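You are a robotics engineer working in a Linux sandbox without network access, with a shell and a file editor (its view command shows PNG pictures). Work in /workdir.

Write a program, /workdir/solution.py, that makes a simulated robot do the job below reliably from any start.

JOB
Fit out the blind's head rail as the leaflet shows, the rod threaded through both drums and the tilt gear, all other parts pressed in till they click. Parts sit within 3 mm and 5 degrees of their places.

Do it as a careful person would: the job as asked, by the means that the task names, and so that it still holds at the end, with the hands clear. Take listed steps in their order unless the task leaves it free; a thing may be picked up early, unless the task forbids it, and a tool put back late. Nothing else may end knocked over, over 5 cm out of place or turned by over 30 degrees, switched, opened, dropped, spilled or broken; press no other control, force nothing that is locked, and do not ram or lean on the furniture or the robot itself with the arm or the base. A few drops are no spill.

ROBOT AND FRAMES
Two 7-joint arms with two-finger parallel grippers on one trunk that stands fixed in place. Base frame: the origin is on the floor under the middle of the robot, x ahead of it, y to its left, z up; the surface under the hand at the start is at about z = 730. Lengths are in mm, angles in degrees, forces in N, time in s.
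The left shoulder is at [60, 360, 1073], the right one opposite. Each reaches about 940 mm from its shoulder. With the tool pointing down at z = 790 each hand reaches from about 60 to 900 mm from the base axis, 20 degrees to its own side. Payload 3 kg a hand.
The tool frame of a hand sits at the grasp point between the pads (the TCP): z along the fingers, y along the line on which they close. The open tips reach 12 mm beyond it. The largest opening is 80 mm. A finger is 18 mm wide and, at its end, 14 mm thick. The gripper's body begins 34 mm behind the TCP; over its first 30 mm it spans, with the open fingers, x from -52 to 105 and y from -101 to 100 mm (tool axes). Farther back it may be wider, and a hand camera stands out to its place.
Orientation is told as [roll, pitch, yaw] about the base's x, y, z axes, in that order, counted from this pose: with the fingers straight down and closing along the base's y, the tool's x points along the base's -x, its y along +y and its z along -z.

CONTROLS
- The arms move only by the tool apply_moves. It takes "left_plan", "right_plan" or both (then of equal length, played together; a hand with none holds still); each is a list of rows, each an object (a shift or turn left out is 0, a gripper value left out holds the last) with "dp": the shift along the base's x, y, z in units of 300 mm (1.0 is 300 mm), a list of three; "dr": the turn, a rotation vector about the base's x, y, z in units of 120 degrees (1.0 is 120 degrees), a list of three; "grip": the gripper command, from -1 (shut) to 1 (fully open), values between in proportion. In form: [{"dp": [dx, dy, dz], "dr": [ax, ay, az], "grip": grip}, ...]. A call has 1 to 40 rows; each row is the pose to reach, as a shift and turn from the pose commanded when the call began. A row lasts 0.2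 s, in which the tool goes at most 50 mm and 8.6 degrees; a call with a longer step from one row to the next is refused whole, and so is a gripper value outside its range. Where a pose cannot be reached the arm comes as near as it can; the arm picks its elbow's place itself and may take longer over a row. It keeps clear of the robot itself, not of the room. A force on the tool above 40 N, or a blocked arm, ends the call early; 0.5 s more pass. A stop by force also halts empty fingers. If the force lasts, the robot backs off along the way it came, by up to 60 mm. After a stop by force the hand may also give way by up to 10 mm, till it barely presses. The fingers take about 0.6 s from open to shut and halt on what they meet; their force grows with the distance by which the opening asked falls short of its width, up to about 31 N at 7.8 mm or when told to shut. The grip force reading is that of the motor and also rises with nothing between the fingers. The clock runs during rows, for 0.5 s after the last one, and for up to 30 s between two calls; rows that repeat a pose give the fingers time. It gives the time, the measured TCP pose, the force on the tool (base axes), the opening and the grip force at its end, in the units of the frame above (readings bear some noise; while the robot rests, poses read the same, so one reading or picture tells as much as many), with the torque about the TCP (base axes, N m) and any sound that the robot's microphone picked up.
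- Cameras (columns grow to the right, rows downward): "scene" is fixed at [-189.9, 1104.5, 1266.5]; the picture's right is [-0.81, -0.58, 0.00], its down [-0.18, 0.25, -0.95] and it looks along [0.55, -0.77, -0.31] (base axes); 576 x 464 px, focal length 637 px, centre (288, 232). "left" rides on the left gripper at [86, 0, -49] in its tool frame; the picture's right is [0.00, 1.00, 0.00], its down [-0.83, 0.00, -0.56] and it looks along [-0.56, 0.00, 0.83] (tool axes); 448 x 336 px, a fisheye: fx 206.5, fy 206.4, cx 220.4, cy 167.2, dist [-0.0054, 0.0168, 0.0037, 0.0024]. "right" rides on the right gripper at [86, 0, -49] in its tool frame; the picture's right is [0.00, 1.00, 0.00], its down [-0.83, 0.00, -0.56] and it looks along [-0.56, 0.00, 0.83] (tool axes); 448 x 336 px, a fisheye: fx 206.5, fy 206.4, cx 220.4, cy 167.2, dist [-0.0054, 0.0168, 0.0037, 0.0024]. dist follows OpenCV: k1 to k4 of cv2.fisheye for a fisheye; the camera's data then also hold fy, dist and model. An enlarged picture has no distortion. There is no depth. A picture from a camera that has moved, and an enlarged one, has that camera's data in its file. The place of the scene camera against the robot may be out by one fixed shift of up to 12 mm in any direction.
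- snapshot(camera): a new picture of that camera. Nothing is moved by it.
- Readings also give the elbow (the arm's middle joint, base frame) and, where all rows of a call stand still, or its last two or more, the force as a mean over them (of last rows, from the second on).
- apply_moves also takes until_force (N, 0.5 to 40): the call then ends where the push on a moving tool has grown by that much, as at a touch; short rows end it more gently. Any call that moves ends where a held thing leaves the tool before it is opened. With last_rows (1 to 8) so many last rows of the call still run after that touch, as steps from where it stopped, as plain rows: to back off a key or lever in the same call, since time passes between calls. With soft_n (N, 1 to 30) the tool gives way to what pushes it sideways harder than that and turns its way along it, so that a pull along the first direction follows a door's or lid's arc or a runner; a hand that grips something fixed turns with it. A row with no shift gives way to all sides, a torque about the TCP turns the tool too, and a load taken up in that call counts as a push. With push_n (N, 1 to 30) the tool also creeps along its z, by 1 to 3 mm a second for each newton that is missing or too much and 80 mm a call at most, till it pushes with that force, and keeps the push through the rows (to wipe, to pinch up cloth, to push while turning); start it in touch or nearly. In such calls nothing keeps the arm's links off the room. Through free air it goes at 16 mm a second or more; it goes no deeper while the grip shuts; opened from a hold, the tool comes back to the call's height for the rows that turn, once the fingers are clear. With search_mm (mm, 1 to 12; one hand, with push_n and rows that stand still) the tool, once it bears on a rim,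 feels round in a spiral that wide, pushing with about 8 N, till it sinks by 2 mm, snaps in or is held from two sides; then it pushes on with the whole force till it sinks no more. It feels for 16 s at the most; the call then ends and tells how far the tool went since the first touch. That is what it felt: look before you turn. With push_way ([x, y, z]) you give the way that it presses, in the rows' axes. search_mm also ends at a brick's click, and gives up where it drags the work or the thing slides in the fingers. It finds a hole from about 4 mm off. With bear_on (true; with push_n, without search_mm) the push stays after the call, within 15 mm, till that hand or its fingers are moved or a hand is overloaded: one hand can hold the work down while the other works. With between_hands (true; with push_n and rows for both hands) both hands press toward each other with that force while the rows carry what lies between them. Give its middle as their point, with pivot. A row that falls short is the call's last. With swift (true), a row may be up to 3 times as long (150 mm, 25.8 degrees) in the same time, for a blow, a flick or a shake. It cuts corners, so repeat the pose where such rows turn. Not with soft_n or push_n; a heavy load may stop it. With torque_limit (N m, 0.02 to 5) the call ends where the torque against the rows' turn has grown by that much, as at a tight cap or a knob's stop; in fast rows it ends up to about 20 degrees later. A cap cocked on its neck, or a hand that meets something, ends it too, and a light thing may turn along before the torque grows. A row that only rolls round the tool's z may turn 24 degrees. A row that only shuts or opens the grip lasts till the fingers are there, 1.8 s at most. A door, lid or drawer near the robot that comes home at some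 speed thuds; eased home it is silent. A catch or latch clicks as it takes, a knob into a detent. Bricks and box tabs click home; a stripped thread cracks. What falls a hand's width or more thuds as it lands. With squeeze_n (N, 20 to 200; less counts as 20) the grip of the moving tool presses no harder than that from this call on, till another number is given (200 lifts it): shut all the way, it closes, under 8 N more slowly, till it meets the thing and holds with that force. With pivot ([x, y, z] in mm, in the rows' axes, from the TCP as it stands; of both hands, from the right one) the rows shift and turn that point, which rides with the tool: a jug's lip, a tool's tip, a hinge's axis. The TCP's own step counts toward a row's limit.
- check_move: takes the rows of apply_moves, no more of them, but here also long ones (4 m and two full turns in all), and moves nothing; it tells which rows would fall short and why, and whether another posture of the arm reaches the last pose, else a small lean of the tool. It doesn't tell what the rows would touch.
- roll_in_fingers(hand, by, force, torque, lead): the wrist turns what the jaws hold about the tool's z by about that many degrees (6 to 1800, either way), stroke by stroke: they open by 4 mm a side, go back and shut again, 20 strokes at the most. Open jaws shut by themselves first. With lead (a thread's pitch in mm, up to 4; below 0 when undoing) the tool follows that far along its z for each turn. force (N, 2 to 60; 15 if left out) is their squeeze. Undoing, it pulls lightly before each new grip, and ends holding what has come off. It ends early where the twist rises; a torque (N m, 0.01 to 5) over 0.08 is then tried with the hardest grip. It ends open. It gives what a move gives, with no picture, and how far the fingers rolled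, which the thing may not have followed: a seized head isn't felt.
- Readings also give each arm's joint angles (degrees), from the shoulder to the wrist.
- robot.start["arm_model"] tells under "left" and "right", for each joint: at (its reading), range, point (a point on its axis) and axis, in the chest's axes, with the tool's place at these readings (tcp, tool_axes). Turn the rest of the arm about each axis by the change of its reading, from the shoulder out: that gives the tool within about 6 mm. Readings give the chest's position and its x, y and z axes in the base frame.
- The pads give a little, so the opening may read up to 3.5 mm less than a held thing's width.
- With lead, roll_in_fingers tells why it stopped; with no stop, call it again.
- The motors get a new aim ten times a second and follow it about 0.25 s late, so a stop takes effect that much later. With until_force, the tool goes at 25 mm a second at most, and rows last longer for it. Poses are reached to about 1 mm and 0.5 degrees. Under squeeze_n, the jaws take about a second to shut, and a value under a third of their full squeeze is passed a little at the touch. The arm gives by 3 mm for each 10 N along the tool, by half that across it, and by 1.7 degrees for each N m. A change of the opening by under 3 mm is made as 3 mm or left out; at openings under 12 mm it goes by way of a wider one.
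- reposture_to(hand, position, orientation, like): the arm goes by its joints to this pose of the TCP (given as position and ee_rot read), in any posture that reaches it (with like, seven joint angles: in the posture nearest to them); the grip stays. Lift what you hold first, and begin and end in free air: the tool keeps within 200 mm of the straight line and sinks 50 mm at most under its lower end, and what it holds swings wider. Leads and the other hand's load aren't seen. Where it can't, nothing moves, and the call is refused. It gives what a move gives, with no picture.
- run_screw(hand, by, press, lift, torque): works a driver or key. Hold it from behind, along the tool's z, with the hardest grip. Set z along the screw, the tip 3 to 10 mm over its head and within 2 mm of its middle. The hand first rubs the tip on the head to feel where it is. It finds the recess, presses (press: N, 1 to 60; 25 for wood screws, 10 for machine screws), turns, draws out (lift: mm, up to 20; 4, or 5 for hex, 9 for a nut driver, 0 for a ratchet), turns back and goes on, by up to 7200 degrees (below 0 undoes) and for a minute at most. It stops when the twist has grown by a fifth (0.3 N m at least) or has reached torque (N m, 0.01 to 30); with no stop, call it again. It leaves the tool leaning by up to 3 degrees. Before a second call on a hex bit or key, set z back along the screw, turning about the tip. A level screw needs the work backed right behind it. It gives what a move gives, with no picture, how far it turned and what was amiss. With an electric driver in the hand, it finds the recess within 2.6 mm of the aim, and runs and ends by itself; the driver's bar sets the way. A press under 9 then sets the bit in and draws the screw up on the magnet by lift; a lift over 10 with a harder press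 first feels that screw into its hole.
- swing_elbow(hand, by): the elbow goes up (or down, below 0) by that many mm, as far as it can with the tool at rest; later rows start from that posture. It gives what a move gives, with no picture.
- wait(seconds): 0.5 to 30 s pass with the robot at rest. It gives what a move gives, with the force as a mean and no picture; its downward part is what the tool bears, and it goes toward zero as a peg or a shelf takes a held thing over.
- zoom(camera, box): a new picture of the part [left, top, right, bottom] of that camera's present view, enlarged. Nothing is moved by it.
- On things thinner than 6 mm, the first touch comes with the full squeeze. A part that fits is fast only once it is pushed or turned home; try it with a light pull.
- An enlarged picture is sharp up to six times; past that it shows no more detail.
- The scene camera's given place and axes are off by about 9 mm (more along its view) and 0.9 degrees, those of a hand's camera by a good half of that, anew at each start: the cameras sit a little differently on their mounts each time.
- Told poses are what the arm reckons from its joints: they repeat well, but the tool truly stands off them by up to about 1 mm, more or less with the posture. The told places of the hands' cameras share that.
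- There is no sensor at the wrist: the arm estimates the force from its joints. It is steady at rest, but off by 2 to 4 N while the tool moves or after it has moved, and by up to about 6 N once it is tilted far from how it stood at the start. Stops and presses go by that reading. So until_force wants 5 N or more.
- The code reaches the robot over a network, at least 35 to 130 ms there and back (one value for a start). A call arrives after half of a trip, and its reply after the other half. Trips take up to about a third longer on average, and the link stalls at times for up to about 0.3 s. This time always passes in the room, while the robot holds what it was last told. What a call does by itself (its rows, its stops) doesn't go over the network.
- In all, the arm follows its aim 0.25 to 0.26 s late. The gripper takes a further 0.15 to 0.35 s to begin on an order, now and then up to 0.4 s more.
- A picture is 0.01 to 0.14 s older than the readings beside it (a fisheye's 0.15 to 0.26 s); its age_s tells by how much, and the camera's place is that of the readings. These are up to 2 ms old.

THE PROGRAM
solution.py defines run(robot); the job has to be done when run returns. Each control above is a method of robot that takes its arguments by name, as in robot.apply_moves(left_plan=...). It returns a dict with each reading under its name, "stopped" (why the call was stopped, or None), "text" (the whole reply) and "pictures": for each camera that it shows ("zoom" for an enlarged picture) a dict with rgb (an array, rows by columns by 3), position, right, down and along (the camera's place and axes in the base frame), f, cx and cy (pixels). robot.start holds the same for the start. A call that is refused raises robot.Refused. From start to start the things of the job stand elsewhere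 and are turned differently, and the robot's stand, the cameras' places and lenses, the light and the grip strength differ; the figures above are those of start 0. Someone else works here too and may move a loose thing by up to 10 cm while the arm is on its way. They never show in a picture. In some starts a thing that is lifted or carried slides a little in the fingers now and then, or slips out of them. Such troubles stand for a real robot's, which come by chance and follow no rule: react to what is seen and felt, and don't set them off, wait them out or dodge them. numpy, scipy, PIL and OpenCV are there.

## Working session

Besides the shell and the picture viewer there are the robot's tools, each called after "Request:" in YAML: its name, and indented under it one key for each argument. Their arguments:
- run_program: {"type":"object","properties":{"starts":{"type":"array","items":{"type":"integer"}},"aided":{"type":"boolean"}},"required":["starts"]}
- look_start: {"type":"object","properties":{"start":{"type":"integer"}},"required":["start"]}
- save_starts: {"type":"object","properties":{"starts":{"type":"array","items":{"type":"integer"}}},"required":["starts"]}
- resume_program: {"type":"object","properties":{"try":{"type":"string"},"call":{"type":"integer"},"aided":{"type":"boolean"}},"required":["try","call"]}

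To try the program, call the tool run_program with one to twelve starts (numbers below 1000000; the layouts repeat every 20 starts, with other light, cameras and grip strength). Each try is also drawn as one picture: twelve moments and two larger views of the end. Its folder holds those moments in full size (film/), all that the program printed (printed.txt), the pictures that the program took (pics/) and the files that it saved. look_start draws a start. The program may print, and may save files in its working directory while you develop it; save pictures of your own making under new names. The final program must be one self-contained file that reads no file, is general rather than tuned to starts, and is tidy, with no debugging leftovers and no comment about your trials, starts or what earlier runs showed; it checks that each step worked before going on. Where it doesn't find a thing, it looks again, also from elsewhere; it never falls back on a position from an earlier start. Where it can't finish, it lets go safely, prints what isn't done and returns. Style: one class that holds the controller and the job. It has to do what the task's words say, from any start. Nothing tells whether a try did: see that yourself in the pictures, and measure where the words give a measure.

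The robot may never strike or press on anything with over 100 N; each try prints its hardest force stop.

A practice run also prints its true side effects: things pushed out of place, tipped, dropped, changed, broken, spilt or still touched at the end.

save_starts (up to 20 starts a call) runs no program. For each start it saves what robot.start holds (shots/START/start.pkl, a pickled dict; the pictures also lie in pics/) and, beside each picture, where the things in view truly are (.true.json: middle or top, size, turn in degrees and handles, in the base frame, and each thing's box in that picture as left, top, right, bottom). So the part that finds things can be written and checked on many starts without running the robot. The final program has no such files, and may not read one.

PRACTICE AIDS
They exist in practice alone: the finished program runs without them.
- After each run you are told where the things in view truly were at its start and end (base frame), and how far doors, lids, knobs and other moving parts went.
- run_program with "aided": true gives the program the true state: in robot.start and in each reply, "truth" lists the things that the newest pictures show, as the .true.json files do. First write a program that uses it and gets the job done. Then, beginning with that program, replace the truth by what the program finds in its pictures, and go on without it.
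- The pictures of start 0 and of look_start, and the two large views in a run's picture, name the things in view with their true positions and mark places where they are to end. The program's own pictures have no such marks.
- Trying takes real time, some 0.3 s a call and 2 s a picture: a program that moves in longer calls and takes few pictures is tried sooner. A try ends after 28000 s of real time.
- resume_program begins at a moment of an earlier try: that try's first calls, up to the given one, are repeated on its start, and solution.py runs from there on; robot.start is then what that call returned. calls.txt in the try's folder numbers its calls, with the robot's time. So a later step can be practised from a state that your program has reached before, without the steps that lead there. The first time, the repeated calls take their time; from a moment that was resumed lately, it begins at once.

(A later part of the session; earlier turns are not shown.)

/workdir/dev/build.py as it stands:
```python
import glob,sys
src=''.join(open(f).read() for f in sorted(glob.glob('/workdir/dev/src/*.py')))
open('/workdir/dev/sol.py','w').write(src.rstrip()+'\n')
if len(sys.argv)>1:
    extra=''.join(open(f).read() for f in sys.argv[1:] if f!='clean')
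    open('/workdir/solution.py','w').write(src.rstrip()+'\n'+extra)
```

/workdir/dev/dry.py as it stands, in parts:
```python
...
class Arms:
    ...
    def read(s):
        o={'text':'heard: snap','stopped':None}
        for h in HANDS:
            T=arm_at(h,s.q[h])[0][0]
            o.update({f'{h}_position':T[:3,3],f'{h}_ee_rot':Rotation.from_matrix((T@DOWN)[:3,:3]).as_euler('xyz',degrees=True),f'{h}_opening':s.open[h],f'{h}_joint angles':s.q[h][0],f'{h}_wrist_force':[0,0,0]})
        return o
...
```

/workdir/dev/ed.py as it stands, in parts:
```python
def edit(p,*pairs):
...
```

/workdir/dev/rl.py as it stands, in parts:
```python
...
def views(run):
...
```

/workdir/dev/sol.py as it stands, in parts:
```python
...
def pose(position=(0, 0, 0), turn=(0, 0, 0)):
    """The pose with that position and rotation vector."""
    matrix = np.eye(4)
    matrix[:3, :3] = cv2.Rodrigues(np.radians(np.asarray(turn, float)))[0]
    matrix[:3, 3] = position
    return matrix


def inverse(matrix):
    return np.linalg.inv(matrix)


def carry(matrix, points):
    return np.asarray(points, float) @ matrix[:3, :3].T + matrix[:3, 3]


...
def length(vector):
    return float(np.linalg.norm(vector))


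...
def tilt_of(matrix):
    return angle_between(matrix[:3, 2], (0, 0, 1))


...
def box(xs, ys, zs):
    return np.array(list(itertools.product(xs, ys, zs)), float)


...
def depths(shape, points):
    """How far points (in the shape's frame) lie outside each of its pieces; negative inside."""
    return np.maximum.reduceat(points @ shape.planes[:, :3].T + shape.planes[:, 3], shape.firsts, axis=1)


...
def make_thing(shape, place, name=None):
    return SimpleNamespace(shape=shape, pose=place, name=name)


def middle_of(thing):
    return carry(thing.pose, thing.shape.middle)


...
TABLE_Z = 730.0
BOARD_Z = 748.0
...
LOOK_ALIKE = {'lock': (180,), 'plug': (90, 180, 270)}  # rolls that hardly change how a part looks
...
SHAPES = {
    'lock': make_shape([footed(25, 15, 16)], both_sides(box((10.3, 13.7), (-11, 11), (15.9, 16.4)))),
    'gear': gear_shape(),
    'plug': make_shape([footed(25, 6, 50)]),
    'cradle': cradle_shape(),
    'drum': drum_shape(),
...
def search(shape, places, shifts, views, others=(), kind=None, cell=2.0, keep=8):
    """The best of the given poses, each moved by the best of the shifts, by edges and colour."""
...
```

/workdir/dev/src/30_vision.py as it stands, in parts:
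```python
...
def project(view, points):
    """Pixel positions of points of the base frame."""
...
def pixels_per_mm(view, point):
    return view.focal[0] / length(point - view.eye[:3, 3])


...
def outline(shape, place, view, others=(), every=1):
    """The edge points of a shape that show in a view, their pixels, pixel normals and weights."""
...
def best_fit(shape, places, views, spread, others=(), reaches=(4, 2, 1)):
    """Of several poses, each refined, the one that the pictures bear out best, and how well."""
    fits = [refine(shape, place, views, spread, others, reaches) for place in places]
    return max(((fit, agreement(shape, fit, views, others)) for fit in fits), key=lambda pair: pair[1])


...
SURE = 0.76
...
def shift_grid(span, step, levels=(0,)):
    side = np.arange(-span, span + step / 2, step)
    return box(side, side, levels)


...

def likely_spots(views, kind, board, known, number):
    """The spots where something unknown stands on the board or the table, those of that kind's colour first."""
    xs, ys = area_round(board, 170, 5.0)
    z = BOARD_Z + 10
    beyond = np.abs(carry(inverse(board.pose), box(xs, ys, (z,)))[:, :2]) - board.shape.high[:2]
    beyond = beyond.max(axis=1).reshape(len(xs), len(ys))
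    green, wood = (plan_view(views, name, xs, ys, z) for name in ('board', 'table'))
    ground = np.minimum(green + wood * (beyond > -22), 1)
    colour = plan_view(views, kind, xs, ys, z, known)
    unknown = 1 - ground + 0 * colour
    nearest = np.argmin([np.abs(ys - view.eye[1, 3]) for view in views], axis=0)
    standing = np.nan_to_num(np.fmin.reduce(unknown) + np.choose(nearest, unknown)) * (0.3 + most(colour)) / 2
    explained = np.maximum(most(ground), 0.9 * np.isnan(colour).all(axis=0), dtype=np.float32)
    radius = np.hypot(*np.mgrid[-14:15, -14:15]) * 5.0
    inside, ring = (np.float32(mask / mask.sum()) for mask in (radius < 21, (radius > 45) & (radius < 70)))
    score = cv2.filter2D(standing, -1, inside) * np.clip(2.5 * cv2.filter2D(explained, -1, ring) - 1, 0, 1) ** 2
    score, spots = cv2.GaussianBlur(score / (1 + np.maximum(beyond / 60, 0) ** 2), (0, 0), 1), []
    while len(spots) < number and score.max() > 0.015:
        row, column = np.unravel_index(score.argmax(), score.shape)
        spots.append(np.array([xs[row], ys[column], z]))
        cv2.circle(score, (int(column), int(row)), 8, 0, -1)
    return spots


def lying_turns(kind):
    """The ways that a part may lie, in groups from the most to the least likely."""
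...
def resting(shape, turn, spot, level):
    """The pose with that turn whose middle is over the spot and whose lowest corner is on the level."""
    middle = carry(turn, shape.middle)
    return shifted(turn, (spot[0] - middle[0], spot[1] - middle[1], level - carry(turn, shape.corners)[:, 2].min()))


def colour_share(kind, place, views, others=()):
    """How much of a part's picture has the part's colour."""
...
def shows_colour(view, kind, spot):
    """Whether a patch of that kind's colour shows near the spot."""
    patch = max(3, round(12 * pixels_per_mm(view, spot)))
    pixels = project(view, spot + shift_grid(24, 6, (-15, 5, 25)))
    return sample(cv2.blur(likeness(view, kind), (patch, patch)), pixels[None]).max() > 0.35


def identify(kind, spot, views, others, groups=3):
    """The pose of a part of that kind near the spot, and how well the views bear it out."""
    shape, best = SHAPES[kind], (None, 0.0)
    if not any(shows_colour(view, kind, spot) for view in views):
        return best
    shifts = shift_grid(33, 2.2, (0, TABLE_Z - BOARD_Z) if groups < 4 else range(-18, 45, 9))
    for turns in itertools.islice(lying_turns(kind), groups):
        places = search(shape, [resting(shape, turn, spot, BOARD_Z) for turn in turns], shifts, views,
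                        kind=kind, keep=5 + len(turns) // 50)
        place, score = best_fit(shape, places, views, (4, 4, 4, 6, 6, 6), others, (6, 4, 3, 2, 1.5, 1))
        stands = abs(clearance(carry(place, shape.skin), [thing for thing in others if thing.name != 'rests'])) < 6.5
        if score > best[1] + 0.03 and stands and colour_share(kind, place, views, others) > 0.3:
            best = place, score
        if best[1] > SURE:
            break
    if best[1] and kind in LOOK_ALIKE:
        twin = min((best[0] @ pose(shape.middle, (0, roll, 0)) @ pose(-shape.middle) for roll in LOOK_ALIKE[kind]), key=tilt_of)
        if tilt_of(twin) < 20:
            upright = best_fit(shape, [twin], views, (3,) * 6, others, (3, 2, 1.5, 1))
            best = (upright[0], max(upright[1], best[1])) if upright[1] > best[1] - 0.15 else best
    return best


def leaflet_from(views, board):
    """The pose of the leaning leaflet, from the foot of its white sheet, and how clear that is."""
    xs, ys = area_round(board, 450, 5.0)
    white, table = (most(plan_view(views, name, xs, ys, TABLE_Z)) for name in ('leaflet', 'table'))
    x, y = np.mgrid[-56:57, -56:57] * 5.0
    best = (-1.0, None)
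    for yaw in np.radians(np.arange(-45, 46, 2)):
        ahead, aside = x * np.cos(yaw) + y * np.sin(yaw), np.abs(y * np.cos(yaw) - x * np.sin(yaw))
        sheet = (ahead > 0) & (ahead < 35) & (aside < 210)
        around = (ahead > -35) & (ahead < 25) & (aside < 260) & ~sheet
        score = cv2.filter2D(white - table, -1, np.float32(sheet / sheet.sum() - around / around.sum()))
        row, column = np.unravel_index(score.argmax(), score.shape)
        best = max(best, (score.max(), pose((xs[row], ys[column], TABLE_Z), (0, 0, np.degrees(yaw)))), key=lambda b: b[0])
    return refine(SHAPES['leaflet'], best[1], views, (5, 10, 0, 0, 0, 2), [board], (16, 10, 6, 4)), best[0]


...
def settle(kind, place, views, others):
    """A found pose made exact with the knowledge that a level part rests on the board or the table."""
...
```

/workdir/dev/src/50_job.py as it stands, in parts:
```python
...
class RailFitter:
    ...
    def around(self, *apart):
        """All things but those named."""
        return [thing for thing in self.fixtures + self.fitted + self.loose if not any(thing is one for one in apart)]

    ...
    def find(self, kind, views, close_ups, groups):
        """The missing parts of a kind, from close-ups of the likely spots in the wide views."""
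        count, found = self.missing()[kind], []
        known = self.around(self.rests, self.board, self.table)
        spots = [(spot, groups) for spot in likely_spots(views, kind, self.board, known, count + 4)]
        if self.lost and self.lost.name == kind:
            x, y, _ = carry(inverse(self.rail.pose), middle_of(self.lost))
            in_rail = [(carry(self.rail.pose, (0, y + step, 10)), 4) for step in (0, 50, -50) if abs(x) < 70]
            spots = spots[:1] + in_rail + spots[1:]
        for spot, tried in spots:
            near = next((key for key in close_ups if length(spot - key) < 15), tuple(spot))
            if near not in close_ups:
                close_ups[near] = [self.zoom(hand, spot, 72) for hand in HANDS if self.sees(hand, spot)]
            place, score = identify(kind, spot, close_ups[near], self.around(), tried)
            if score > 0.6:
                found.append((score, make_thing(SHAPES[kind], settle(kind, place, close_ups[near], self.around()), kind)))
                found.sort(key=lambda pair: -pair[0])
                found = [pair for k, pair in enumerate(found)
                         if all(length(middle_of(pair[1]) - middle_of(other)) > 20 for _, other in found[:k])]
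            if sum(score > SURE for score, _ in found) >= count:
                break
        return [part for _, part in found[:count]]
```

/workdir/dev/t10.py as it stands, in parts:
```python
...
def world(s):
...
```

View /workdir/dev/out/b.png

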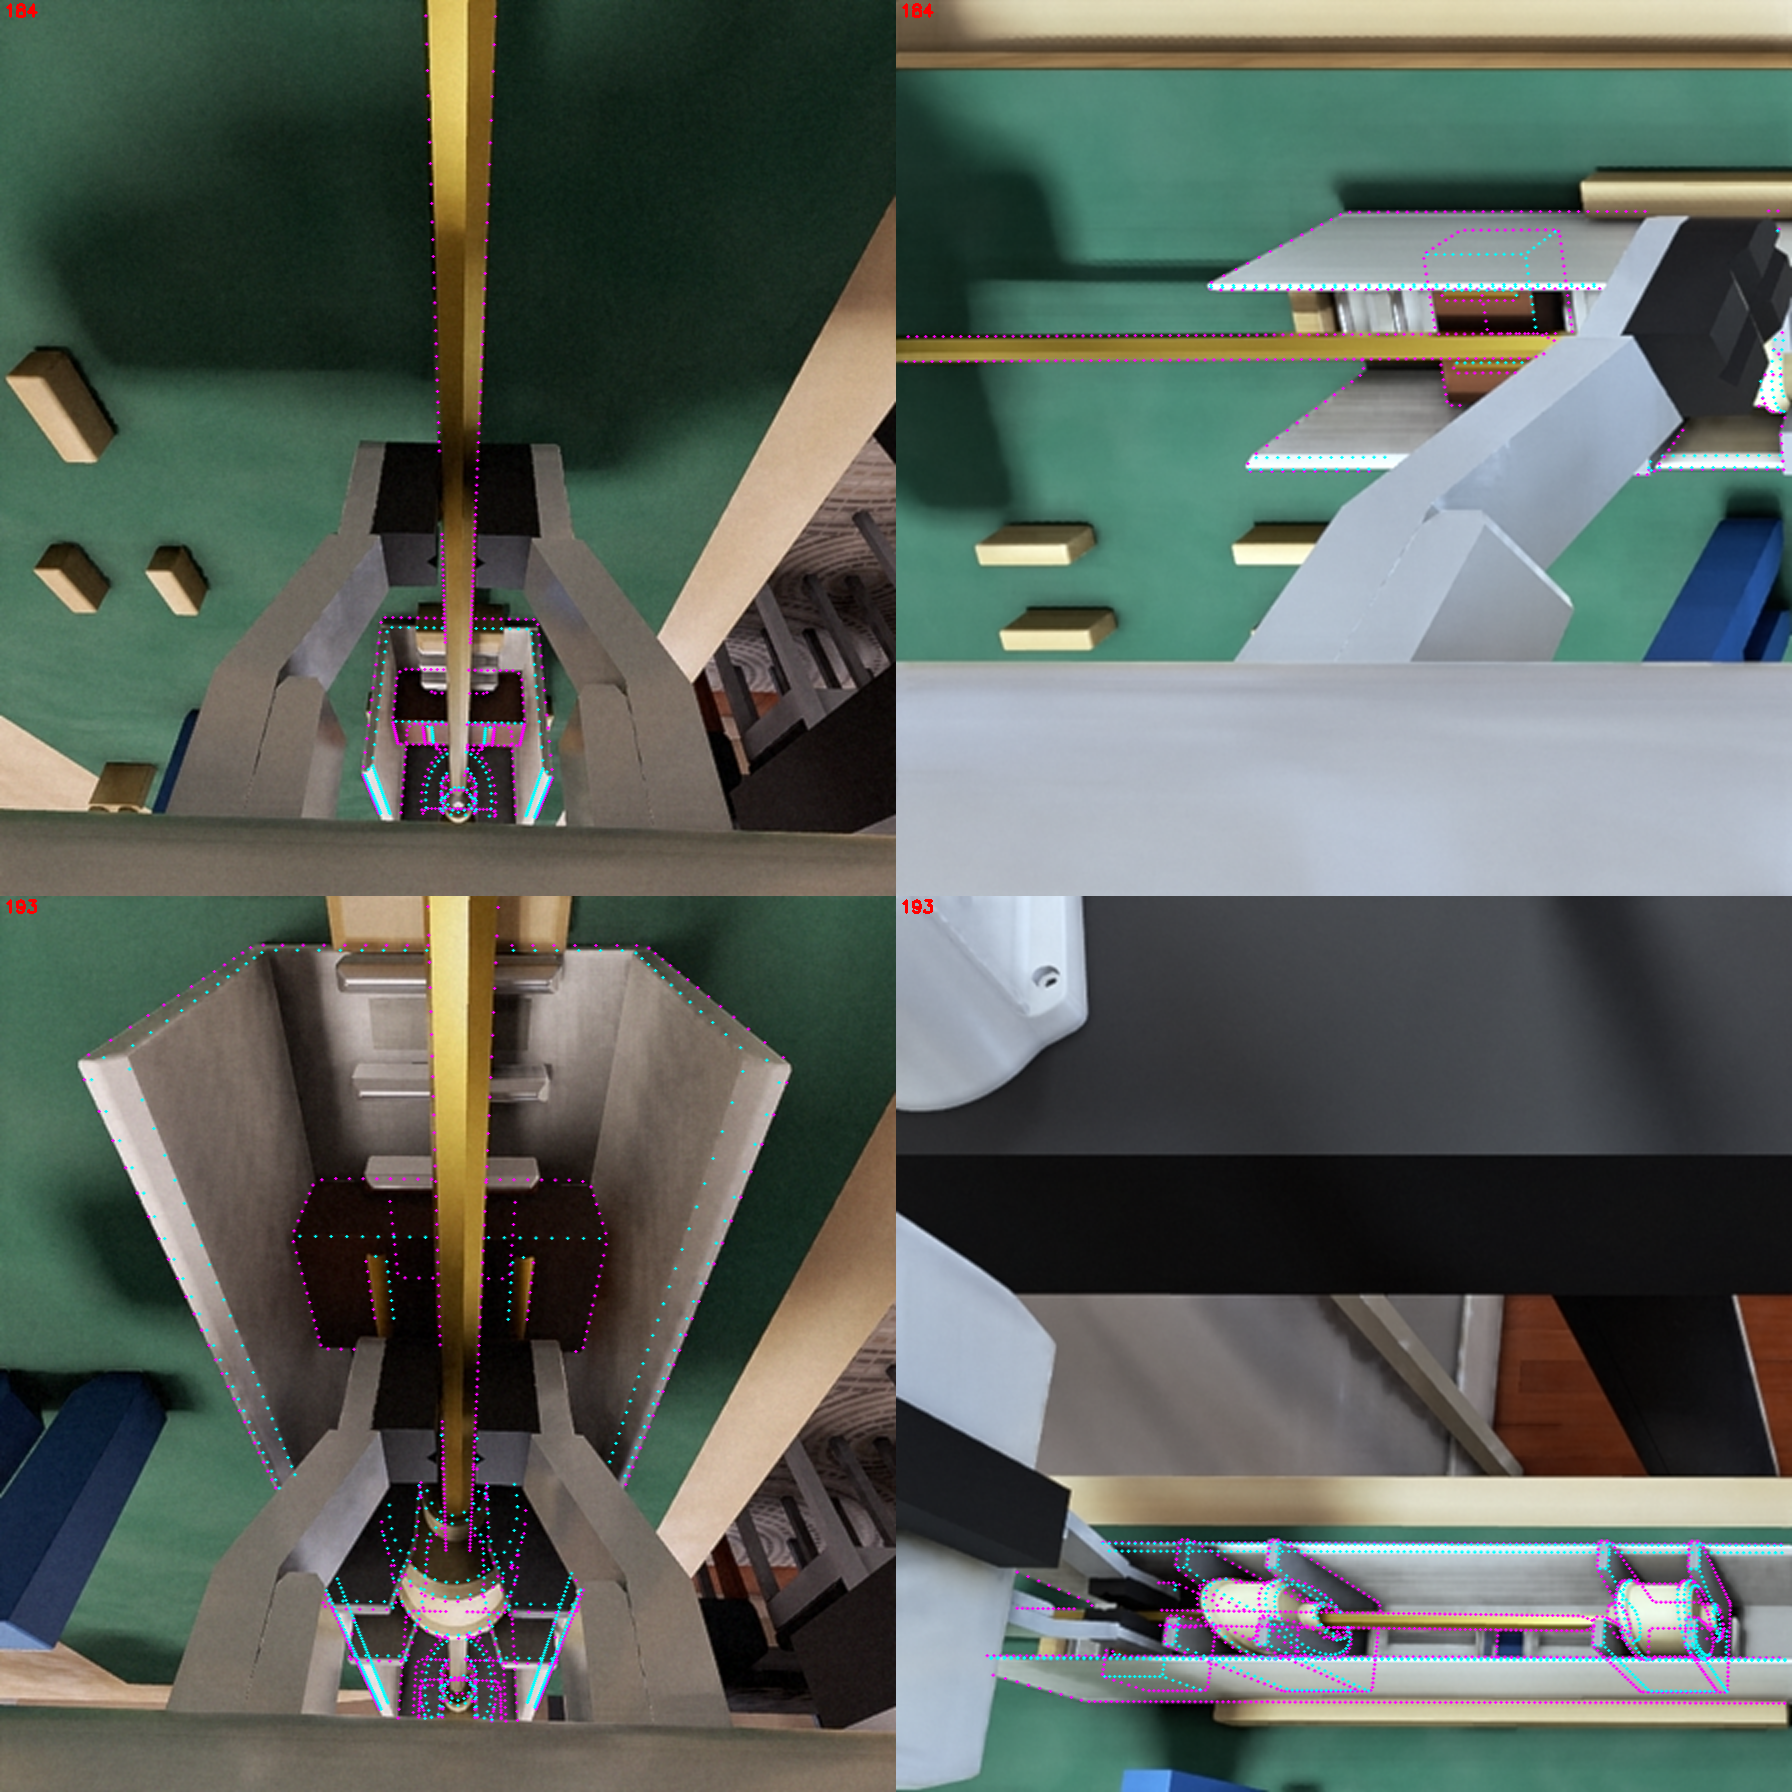

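```bash
cd /workdir/dev && cat > t17.py <<'E'
import glob,re,numpy as np,collections
S=collections.defaultdict(list)
for d in sorted(glob.glob('/workdir/runs/01[3478]_*')+glob.glob('/workdir/runs/019_*')+glob.glob('/workdir/runs/02*')):
    try: T=open(d+'/log.txt').read().split('\n')
    except: continue
    for l in T:
        m=re.search(r'identify (\w+) .*, (0\.\d+)\) ',l)
        if m and float(m.group(2))>0.5: S[m.group(1)].append(float(m.group(2)))
for k,v in S.items(): print(k,sorted(v))
E
python3 t17.py; cd ..; python3 dev/sm.py 014 017 | grep -o ' ro.*br' | cut -c1-200; cat dev/t10.py | head -60
```

```text
brace [0.9, 0.92, 0.92, 0.92, 0.93, 0.93, 0.93, 0.93, 0.93, 0.93, 0.93, 0.93, 0.93, 0.94, 0.94, 0.94, 0.94, 0.94, 0.94, 0.94, 0.95]
lock [0.59, 0.59, 0.64, 0.64, 0.66, 0.7, 0.71, 0.73, 0.75, 0.77, 0.78, 0.79, 0.8, 0.83, 0.84, 0.86, 0.86, 0.86, 0.87, 0.87, 0.87, 0.91, 0.91, 0.91, 0.94]
drum [0.73, 0.73, 0.74, 0.75, 0.76, 0.76, 0.76, 0.76, 0.76, 0.76, 0.76, 0.77, 0.77, 0.77, 0.78, 0.78, 0.78, 0.78, 0.78, 0.78, 0.78, 0.79, 0.8, 0.8, 0.8, 0.8, 0.8, 0.8, 0.81, 0.81, 0.81, 0.82, 0.82, 0.82, 0.82, 0.82, 0.83, 0.83, 0.83, 0.83]
gear [0.52, 0.56, 0.65, 0.79, 0.81, 0.82, 0.83, 0.84, 0.84, 0.85, 0.86, 0.87, 0.88, 0.88, 0.89, 0.89, 0.9, 0.91, 0.91, 0.91, 0.92, 0.92, 0.94, 0.94, 0.96]
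plug [0.51, 0.51, 0.51, 0.51, 0.52, 0.52, 0.54, 0.56, 0.57, 0.57, 0.57, 0.61, 0.61, 0.65, 0.65, 0.68, 0.91, 0.91, 0.92, 0.92, 0.92, 0.92, 0.92, 0.92, 0.92, 0.93, 0.93, 0.93, 0.93, 0.93, 0.93, 0.93, 0.93, 0.93, 0.93, 0.94, 0.94, 0.94, 0.94, 0.95, 0.95, 0.95, 0.95, 0.96, 0.96, 0.96, 0.96, 0.96, 0.96, 0.96, 0.96, 0.96, 0.96, 0.97, 0.97, 0.97]
cradle [0.72, 0.73, 0.79, 0.79, 0.8, 0.81, 0.82, 0.82, 0.82, 0.84, 0.84, 0.84, 0.84, 0.84, 0.84, 0.84, 0.84, 0.84, 0.84, 0.85, 0.85, 0.85, 0.85, 0.86, 0.86, 0.86, 0.86, 0.86, 0.86, 0.86, 0.87, 0.87, 0.87, 0.87, 0.88, 0.88, 0.89, 0.9, 0.9, 0.91, 0.91, 0.92]
 ro 200.1 209.5 210.0 |228 br
 ro g200 g205 g210 g215 g220 g225 198.6 208.5 209.8 |238 br
 ro 203.4 208.8 210.0 |228 br
 ro g229 202.1 208.5 210.0 |242 br
 ro 203.8 209.3 210.5 |215 br
 ro 202.2 208.5 208.8 |216 br
 ro 204.7 208.9 210.0 |216 br
from rl import *
import json,glob,time,sys
NAMES={'tape drum':'drum','tilt rod':'rod','cord lock':'lock','end plug':'plug','drum cradle':'cradle','tilt gear':'gear','centre brace':'brace'}
def world(s):
    T={}
    for f in glob.glob(f'/workdir/shots/{s}/pics/*true.json'):
        for t in json.load(open(f))['things']: T[(t['name'],tuple(t['centre']))]=t
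    T=list(T.values())
    rod=[t for t in T if 'rod' in t['name']][0]
    B=pose((rod['centre'][0]-121,rod['centre'][1],748))
    fx=[make_thing(SHAPES['board'],B,'board'),make_thing(SHAPES['rail'],B@pose(RAIL_ON_BOARD),'rail'),make_thing(SHAPES['rests'],B,'rests'),make_thing(SHAPES['table'],B,'table')]
    loose=[]
    for t in T:
        if 'leaflet' in t['name']:
            R=pose(turn=(0,0,t['yaw']+90)); c=np.array([*t['centre'][:2],730]); fx.append(make_thing(SHAPES['leaflet'],shifted(R,c-carry(R,(93,0,0))),'leaflet'))
        if t['name'] not in NAMES: continue
        k=NAMES[t['name']]; sh=SHAPES[k]
        R=pose(turn=(0,0,t['yaw']+90))
        if k=='cradle' and 5<t['tilt']<60: R=pose(turn=(-t['tilt'],0,0))@R
        elif t['tilt']>60 and k!='rod' and k!='drum': R=pose(turn=(0,0,53))@pose(turn=(90,0,0))
        P=shifted(R,np.array(t['centre'])-carry(R,sh.middle))
        loose.append(make_thing(sh,P,k))
    return fx,loose
def seat_pose(rail,kind,y): return rail.pose@pose((0,y,FLOOR+(ROD_HEIGHT-17 if kind=='drum' else 0)))
ORDER=[('lock',-175),('gear',180),('plug',219),('cradle',95),('cradle',-95),('drum',95),('drum',-95),('rod',0),('brace',0),('plug',-219)]
def desc(w):
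    tk=w.part.pose@w.grip.pose; pt=w.goal@w.grip.pose
    return f"{w.hand[0]}({w.grip.pose[0,3]:.0f},{w.grip.pose[2,3]:.0f})w{w.grip.width:.0f}+{w.opening-w.grip.width:.0f}/l{180-tilt_of(tk):.0f},{180-tilt_of(pt):.0f}/s{strain(w.hand,tk):.1f},{strain(w.hand,pt):.1f}"
if __name__=='__main__':
  for s in map(int,sys.argv[1:]):
    fx,loose=world(s); fitted=[]; out=[]; t0=time.time()
    for kind,y in ORDER:
        c=[t for t in loose if t.name==kind]
        if not c: out.append(kind+' unseen'); continue
        part=max(c,key=lambda t:t.pose[1,3]); loose=[t for t in loose if t is not part]
        goal=seat_pose(fx[1],kind,y)
        if kind=='rod': fitted.append(make_thing(part.shape,shifted(goal,(0,0,23)),kind)); continue
        for att in range(4):
            others=fx+loose+fitted
            w=next(transfers(part,seating_grips(kind),[(goal,0),(goal@pose(turn=(0,0,180)),0)],others),None)
            if w:
                if w.grip.cost>0 or att or max(strain(w.hand,part.pose@w.grip.pose),strain(w.hand,w.goal@w.grip.pose))>0.75 or w.opening-w.grip.width<10: out.append(kind+' '+desc(w))
                break
            spots=free_spots(fx[0],others,goal[:3,3])
            for turn in better_turns(part):
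                w=next(transfers(part,turning_grips(part,turn),stands_on(part.shape,turn,spots),others),None)
                if w: break
            if not w: out.append(kind+' NONE'); break
            out.append(f'{kind} MOVE {desc(w)} to {(w.goal[:2,3]-fx[0].pose[:2,3]).round().tolist()} tilt {tilt_of(w.goal):.0f}')
            part.pose=w.goal
        fitted.append(make_thing(part.shape,goal,kind))
    print(s,f'{time.time()-t0:.0f}s','; '.join(out),flush=True)
```

```bash
cd /workdir/dev && cat ed.py && cp -r src src_018 && python3 - <<'E'
from ed import edit
edit('src/30_vision.py',
(('def identify(','def leaflet_from'),'''def footing(shape, place, others):
    """The gap between a part and what it lies on, and whether its middle is over the places where they touch."""
    points = carry(place, shape.skin)
    gaps = np.min([depths(thing.shape, carry(inverse(thing.pose), points)).min(axis=1)
                   for thing in others if thing.name != 'rests'], axis=0)
    feet, angles = points[gaps < gaps.min() + 5] - carry(place, shape.middle), np.arange(16) * np.pi / 8
    return gaps.min(), (feet[:, :2] @ [np.cos(angles), np.sin(angles)]).max(axis=0).min() > -3


def identify(kind, spot, levels, views, others, groups=3):
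    """The pose of a part of that kind on one of the levels near the spot, and how well the views bear it out."""
    shape, best = SHAPES[kind], (None, 0.0)
    if not any(shows_colour(view, kind, spot) for view in views):
        return best
    shifts = shift_grid(33, 2.2, (0,) if groups < 4 else range(0, 45, 9))
    for turns, level in itertools.product(itertools.islice(lying_turns(kind), groups), levels):
        places = search(shape, [resting(shape, turn, spot, level) for turn in turns], shifts, views,
                        kind=kind, keep=5 + len(turns) // 50)
        place, score = best_fit(shape, places, views, (4, 4, 4, 6, 6, 6), others, (6, 4, 3, 2, 1.5, 1))
        gap, steady = footing(shape, place, others)
        score -= 0.1 * (not steady) + 0.01 * max(abs(gap) - 3, 0)
        if score > best[1] + 0.03 and abs(gap) < 9 and colour_share(kind, place, views, others) > 0.3:
            best = place, score
        if best[1] > SURE and level == levels[-1]:
            break
    if best[1] and kind in LOOK_ALIKE:
        twin = min((best[0] @ pose(shape.middle, (0, roll, 0)) @ pose(-shape.middle) for roll in LOOK_ALIKE[kind]), key=tilt_of)
        if tilt_of(twin) < 20:
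            upright = best_fit(shape, [twin], views, (3,) * 6, others, (3, 2, 1.5, 1))
            best = (upright[0], max(upright[1], best[1])) if upright[1] > best[1] - 0.15 else best
    return best


'''),
('''def likely_spots(views''','''def beyond_edge(board, points):
    """How far points lie outside the board's outline."""
    return (np.abs(carry(inverse(board.pose), points)[..., :2]) - board.shape.high[:2]).max(axis=-1)


def likely_spots(views'''),
('''    beyond = np.abs(carry(inverse(board.pose), box(xs, ys, (z,)))[:, :2]) - board.shape.high[:2]
    beyond = beyond.max(axis=1).reshape(len(xs), len(ys))
''','''    beyond = beyond_edge(board, box(xs, ys, (z,))).reshape(len(xs), len(ys))
'''))
edit('src/50_job.py',
('''            place, score = identify(kind, spot, close_ups[near], self.around(), tried)
''','''            levels = [z for z, side in ((BOARD_Z, 1), (TABLE_Z, -1)) if side * beyond_edge(self.board, spot) < 40]
            place, score = identify(kind, spot, levels, close_ups[near], self.around(), tried)
'''))
E
python3 build.py; cat > t18.py <<'E'
"""Regression of identify on the recorded survey close-ups, against the layout's true places."""
from rl import *
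from t10 import world
import re,glob,time
for pat in sys.argv[1:]:
  for d in sorted(glob.glob(f'/workdir/runs/{pat}*')):
    run=d.split('/')[-1]; s=int(run.split('start')[1])%20
    V,st,L=views(run); _,loose=world(s)
    fx=[make_thing(SHAPES[t[0]],np.array(t[1]),t[0]) for t in st['things']]
    T=open(d+'/log.txt').read().split('\n'); out=[]; t0=time.time(); first=None
    for l in T:
        if 'STEP' in l and first is None: first=int(l.split(']')[0][1:])
        if 'FOUND' in l: break
        m=re.search(r'\[(\d+)\] identify (\w+) (\[[^\]]*\]) -> .* ([\d.]+)\) ',l)
        if not m: continue
        n,kind,spot,old=int(m.group(1)),m.group(2),np.array(eval(m.group(3))),float(m.group(4))
        vs={}
        for i,v in V.items():
            if first<i<=n and v.kind=='zoom':
                off=length(project(v,[spot])[0]-v.centre)/pixels_per_mm(v,spot)
                if off<45 and (v.hand not in vs or off<vs[v.hand][0]): vs[v.hand]=(off,v)
        vs=[v for _,v in vs.values()]
        levels=[z for z,side in ((BOARD_Z,1),(TABLE_Z,-1)) if side*beyond_edge(fx[0],spot)<40]
        place,score=identify(kind,spot,levels,vs,fx)
        true=[t for t in loose if t.name==kind and length((middle_of(t)-spot)[:2])<45]
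        if true and place is not None:
            p=settle(kind,place,vs,fx); e=length(carry(p,SHAPES[kind].middle)-middle_of(true[0])); dt=tilt_of(p)-tilt_of(true[0].pose)
            if score<SURE or e>4 or abs(dt)>5: out.append(f'{kind}{len(vs)} {old}>{score:.2f} e{e:.0f} t{dt:.0f}')
        elif true: out.append(f'{kind}{len(vs)} MISSED {old}')
        elif score>0.55: out.append(f'FALSE {kind}{len(vs)} {old}>{score:.2f} at {spot[:2].round()}')
    print(run,f'{time.time()-t0:.0f}s','; '.join(out),flush=True)
E
(python3 t18.py 018 014 > out/t18a.txt 2>&1 &) ; python3 t18.py 017; sleep 45; cat out/t18a.txt
```

```text
def edit(p,*pairs):
    p='/workdir/dev/src/'+p; s=open(p).read()
    for a,b in pairs:
        if isinstance(a,tuple):
            i=s.index(a[0]); j=s.index(a[1],i) if a[1] else len(s); s=s[:i]+b+s[j:]
        else:
            assert s.count(a)==1,(p,a,s.count(a)); s=s.replace(a,b)
    open(p,'w').write(s)
Traceback (most recent call last):
  File "/workdir/dev/t18.py", line 23, in <module>
    levels=[z for z,side in ((BOARD_Z,1),(TABLE_Z,-1)) if side*beyond_edge(fx[0],spot)<40]
                                                               ^^^^^^^^^^^
NameError: name 'beyond_edge' is not definedTraceback (most recent call last):
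  File "<stdin>", line 2, in <module>
  File "/workdir/dev/ed.py", line 2, in edit
    p='/workdir/dev/src/'+p; s=open(p).read()
                               ~~~~^^^
FileNotFoundError: [Errno 2] No such file or directory: '/workdir/dev/src/src/30_vision.py'
Traceback (most recent call last):
  File "/workdir/dev/t18.py", line 23, in <module>
    levels=[z for z,side in ((BOARD_Z,1),(TABLE_Z,-1)) if side*beyond_edge(fx[0],spot)<40]
                                                               ^^^^^^^^^^^
NameError: name 'beyond_edge' is not defined
```

```bash
cd /workdir/dev && python3 - <<'E'
from ed import edit
edit('30_vision.py',
(('def identify(','def leaflet_from'),'''def footing(shape, place, others):
    """The gap between a part and what it lies on, and whether its middle is over the places where they touch."""
    points = carry(place, shape.skin)
    gaps = np.min([depths(thing.shape, carry(inverse(thing.pose), points)).min(axis=1)
                   for thing in others if thing.name != 'rests'], axis=0)
    feet, angles = points[gaps < gaps.min() + 5] - carry(place, shape.middle), np.arange(16) * np.pi / 8
    return gaps.min(), (feet[:, :2] @ [np.cos(angles), np.sin(angles)]).max(axis=0).min() > -3


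def identify(kind, spot, levels, views, others, groups=3):
    """The pose of a part of that kind on one of the levels near the spot, and how well the views bear it out."""
    shape, best = SHAPES[kind], (None, 0.0)
    if not any(shows_colour(view, kind, spot) for view in views):
        return best
    shifts = shift_grid(33, 2.2, (0,) if groups < 4 else range(0, 45, 9))
    for turns, level in itertools.product(itertools.islice(lying_turns(kind), groups), levels):
        places = search(shape, [resting(shape, turn, spot, level) for turn in turns], shifts, views,
                        kind=kind, keep=5 + len(turns) // 50)
        place, score = best_fit(shape, places, views, (4, 4, 4, 6, 6, 6), others, (6, 4, 3, 2, 1.5, 1))
        gap, steady = footing(shape, place, others)
        score -= 0.1 * (not steady) + 0.01 * max(abs(gap) - 3, 0)
        if score > best[1] + 0.03 and abs(gap) < 9 and colour_share(kind, place, views, others) > 0.3:
            best = place, score
        if best[1] > SURE and level == levels[-1]:
            break
    if best[1] and kind in LOOK_ALIKE:
        twin = min((best[0] @ pose(shape.middle, (0, roll, 0)) @ pose(-shape.middle) for roll in LOOK_ALIKE[kind]), key=tilt_of)
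        if tilt_of(twin) < 20:
            upright = best_fit(shape, [twin], views, (3,) * 6, others, (3, 2, 1.5, 1))
            best = (upright[0], max(upright[1], best[1])) if upright[1] > best[1] - 0.15 else best
    return best


'''),
('''def likely_spots(views''','''def beyond_edge(board, points):
    """How far points lie outside the board's outline."""
    return (np.abs(carry(inverse(board.pose), points)[..., :2]) - board.shape.high[:2]).max(axis=-1)


def likely_spots(views'''),
('''    beyond = np.abs(carry(inverse(board.pose), box(xs, ys, (z,)))[:, :2]) - board.shape.high[:2]
    beyond = beyond.max(axis=1).reshape(len(xs), len(ys))
''','''    beyond = beyond_edge(board, box(xs, ys, (z,))).reshape(len(xs), len(ys))
'''))
edit('50_job.py',
('''            place, score = identify(kind, spot, close_ups[near], self.around(), tried)
''','''            levels = [z for z, side in ((BOARD_Z, 1), (TABLE_Z, -1)) if side * beyond_edge(self.board, spot) < 40]
            place, score = identify(kind, spot, levels, close_ups[near], self.around(), tried)
'''))
E
python3 build.py; export OMP_NUM_THREADS=1 OPENBLAS_NUM_THREADS=1; python3 t18.py 018 014 > out/t18a.txt 2>&1 & python3 t18.py 017; wait; cat out/t18a.txt
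```

```text
017_start23 0s brace0 MISSED 0.94; lock0 MISSED 0.87; drum0 MISSED 0.78; drum0 MISSED 0.73; gear0 MISSED 0.83; plug0 MISSED 0.92; plug0 MISSED 0.92; cradle0 MISSED 0.87; cradle0 MISSED 0.86
017_start24 0s brace0 MISSED 0.94; lock0 MISSED 0.94; drum0 MISSED 0.83; drum0 MISSED 0.78; gear0 MISSED 0.84; plug0 MISSED 0.97; plug0 MISSED 0.91; cradle0 MISSED 0.85; cradle0 MISSED 0.84
017_start25 0s brace0 MISSED 0.94; lock0 MISSED 0.84; drum0 MISSED 0.79; drum0 MISSED 0.77; gear0 MISSED 0.89; plug0 MISSED 0.96; plug0 MISSED 0.93; cradle0 MISSED 0.84; cradle0 MISSED 0.9
017_start26 0s brace0 MISSED 0.93; lock0 MISSED 0.78; drum0 MISSED 0.8; drum0 MISSED 0.76; gear0 MISSED 0.89; plug0 MISSED 0.96; plug0 MISSED 0.93; cradle0 MISSED 0.86; cradle0 MISSED 0.86
017_start28 0s brace0 MISSED 0.94; lock0 MISSED 0.91; drum0 MISSED 0.83; drum0 MISSED 0.78; gear0 MISSED 0.82; plug0 MISSED 0.96; plug0 MISSED 0.91; cradle0 MISSED 0.84; cradle0 MISSED 0.79
017_start29 0s brace0 MISSED 0.93; lock0 MISSED 0.87; drum0 MISSED 0.83; drum0 MISSED 0.74; gear0 MISSED 0.9; plug0 MISSED 0.96; plug0 MISSED 0.94; cradle0 MISSED 0.9; cradle0 MISSED 0.85
017_start30 0s brace0 MISSED 0.93; lock0 MISSED 0.73; drum0 MISSED 0.8; drum0 MISSED 0.75; gear0 MISSED 0.91; plug0 MISSED 0.97; plug0 MISSED 0.92; cradle0 MISSED 0.92; cradle0 MISSED 0.88
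017_start31 0s brace0 MISSED 0.93; lock0 MISSED 0.8; drum0 MISSED 0.82; drum0 MISSED 0.77; gear0 MISSED 0.88; plug0 MISSED 0.93; plug0 MISSED 0.93; cradle0 MISSED 0.88; cradle0 MISSED 0.82
018_start43 0s brace0 MISSED 0.93; lock0 MISSED 0.87; drum0 MISSED 0.81; drum0 MISSED 0.73; gear0 MISSED 0.86; plug0 MISSED 0.96; plug0 MISSED 0.93; cradle0 MISSED 0.87; cradle0 MISSED 0.84
018_start44 0s brace0 MISSED 0.93; lock0 MISSED 0.91; drum0 MISSED 0.81; drum0 MISSED 0.76; gear0 MISSED 0.81; plug0 MISSED 0.96; plug0 MISSED 0.92; cradle0 MISSED 0.84; cradle0 MISSED 0.8
018_start46 0s brace0 MISSED 0.93; lock0 MISSED 0.75; drum0 MISSED 0.82; drum0 MISSED 0.78; gear0 MISSED 0.88; plug0 MISSED 0.97; plug0 MISSED 0.92; cradle0 MISSED 0.86; cradle0 MISSED 0.85
018_start49 0s brace0 MISSED 0.94; lock0 MISSED 0.0; drum0 MISSED 0.8; drum0 MISSED 0.76; gear0 MISSED 0.92; plug0 MISSED 0.94; plug0 MISSED 0.92; cradle0 MISSED 0.87; cradle0 MISSED 0.81
018_start50 0s brace0 MISSED 0.92; lock0 MISSED 0.71; drum0 MISSED 0.83; drum0 MISSED 0.77; gear0 MISSED 0.91; plug0 MISSED 0.95; plug0 MISSED 0.92; cradle0 MISSED 0.91; cradle0 MISSED 0.86
018_start51 0s brace0 MISSED 0.92; lock0 MISSED 0.79; drum0 MISSED 0.82; drum0 MISSED 0.8; gear0 MISSED 0.94; plug0 MISSED 0.96; plug0 MISSED 0.93; cradle0 MISSED 0.89; cradle0 MISSED 0.85
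014_start0 0s brace0 MISSED 0.95; lock0 MISSED 0.83; drum0 MISSED 0.81; drum0 MISSED 0.78; gear0 MISSED 0.96; plug0 MISSED 0.96; plug0 MISSED 0.94; cradle0 MISSED 0.86; cradle0 MISSED 0.86
014_start1 0s brace0 MISSED 0.92; lock0 MISSED 0.86; drum0 MISSED 0.8; drum0 MISSED 0.76; gear1 MISSED 0.85; plug0 MISSED 0.93; plug0 MISSED 0.94; cradle0 MISSED 0.84; cradle0 MISSED 0.82
014_start13 0s brace0 MISSED 0.94; lock0 MISSED 0.77; drum0 MISSED 0.82; drum0 MISSED 0.76; gear1 MISSED 0.91; plug0 MISSED 0.95; plug0 MISSED 0.95; cradle0 MISSED 0.84; cradle0 MISSED 0.87
014_start17 0s brace0 MISSED 0.93; lock0 MISSED 0.7; drum0 MISSED 0.78; drum0 MISSED 0.76; gear0 MISSED 0.79; plug0 MISSED 0.96; plug0 MISSED 0.93; cradle0 MISSED 0.91; cradle0 MISSED 0.82
```

```bash
cd /workdir/dev && sed -i 's/-v.centre)/-np.array(v.rgb.shape[1::-1])\/2)/' t18.py && export OMP_NUM_THREADS=1 OPENBLAS_NUM_THREADS=1; cd /workdir/dev; python3 t18.py 018 014 > out/t18a.txt 2>&1 & cd /workdir/dev; python3 t18.py 017; wait; cat out/t18a.txt
```

```text
017_start23 81s drum2 0.73>0.73 e2 t0; FALSE plug1 0.39>0.59 at [604. 416.]
017_start24 27s 
017_start25 9s 
017_start26 32s 
017_start28 15s FALSE gear1 0.45>0.57 at [474. 202.]
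017_start29 66s drum2 0.74>0.74 e2 t0; FALSE plug1 0.51>0.63 at [434. 177.]
017_start30 69s lock1 0.73>0.80 e7 t12; drum2 0.75>0.75 e2 t0; FALSE plug1 0.57>0.74 at [623. 177.]
017_start31 18s lock2 0.8>0.73 e1 t0; FALSE gear1 0.56>0.59 at [493. 421.]
018_start43 61s drum2 0.73>0.73 e2 t0
018_start44 41s drum2 0.76>0.76 e2 t0; FALSE gear1 0.46>0.60 at [490. 212.]
018_start46 42s cradle2 0.85>0.80 e4 t-0
018_start49 33s FALSE plug1 0.33>0.71 at [435. 178.]
018_start50 32s FALSE plug1 0.57>0.72 at [623. 177.]
018_start51 16s lock1 0.79>0.79 e2 t6; FALSE gear1 0.52>0.55 at [493. 421.]
014_start0 50s 
014_start1 48s drum2 0.76>0.75 e2 t0
014_start13 56s drum2 0.76>0.76 e1 t0
014_start17 45s lock1 0.7>0.74 e1 t0; drum2 0.76>0.76 e2 t0
```

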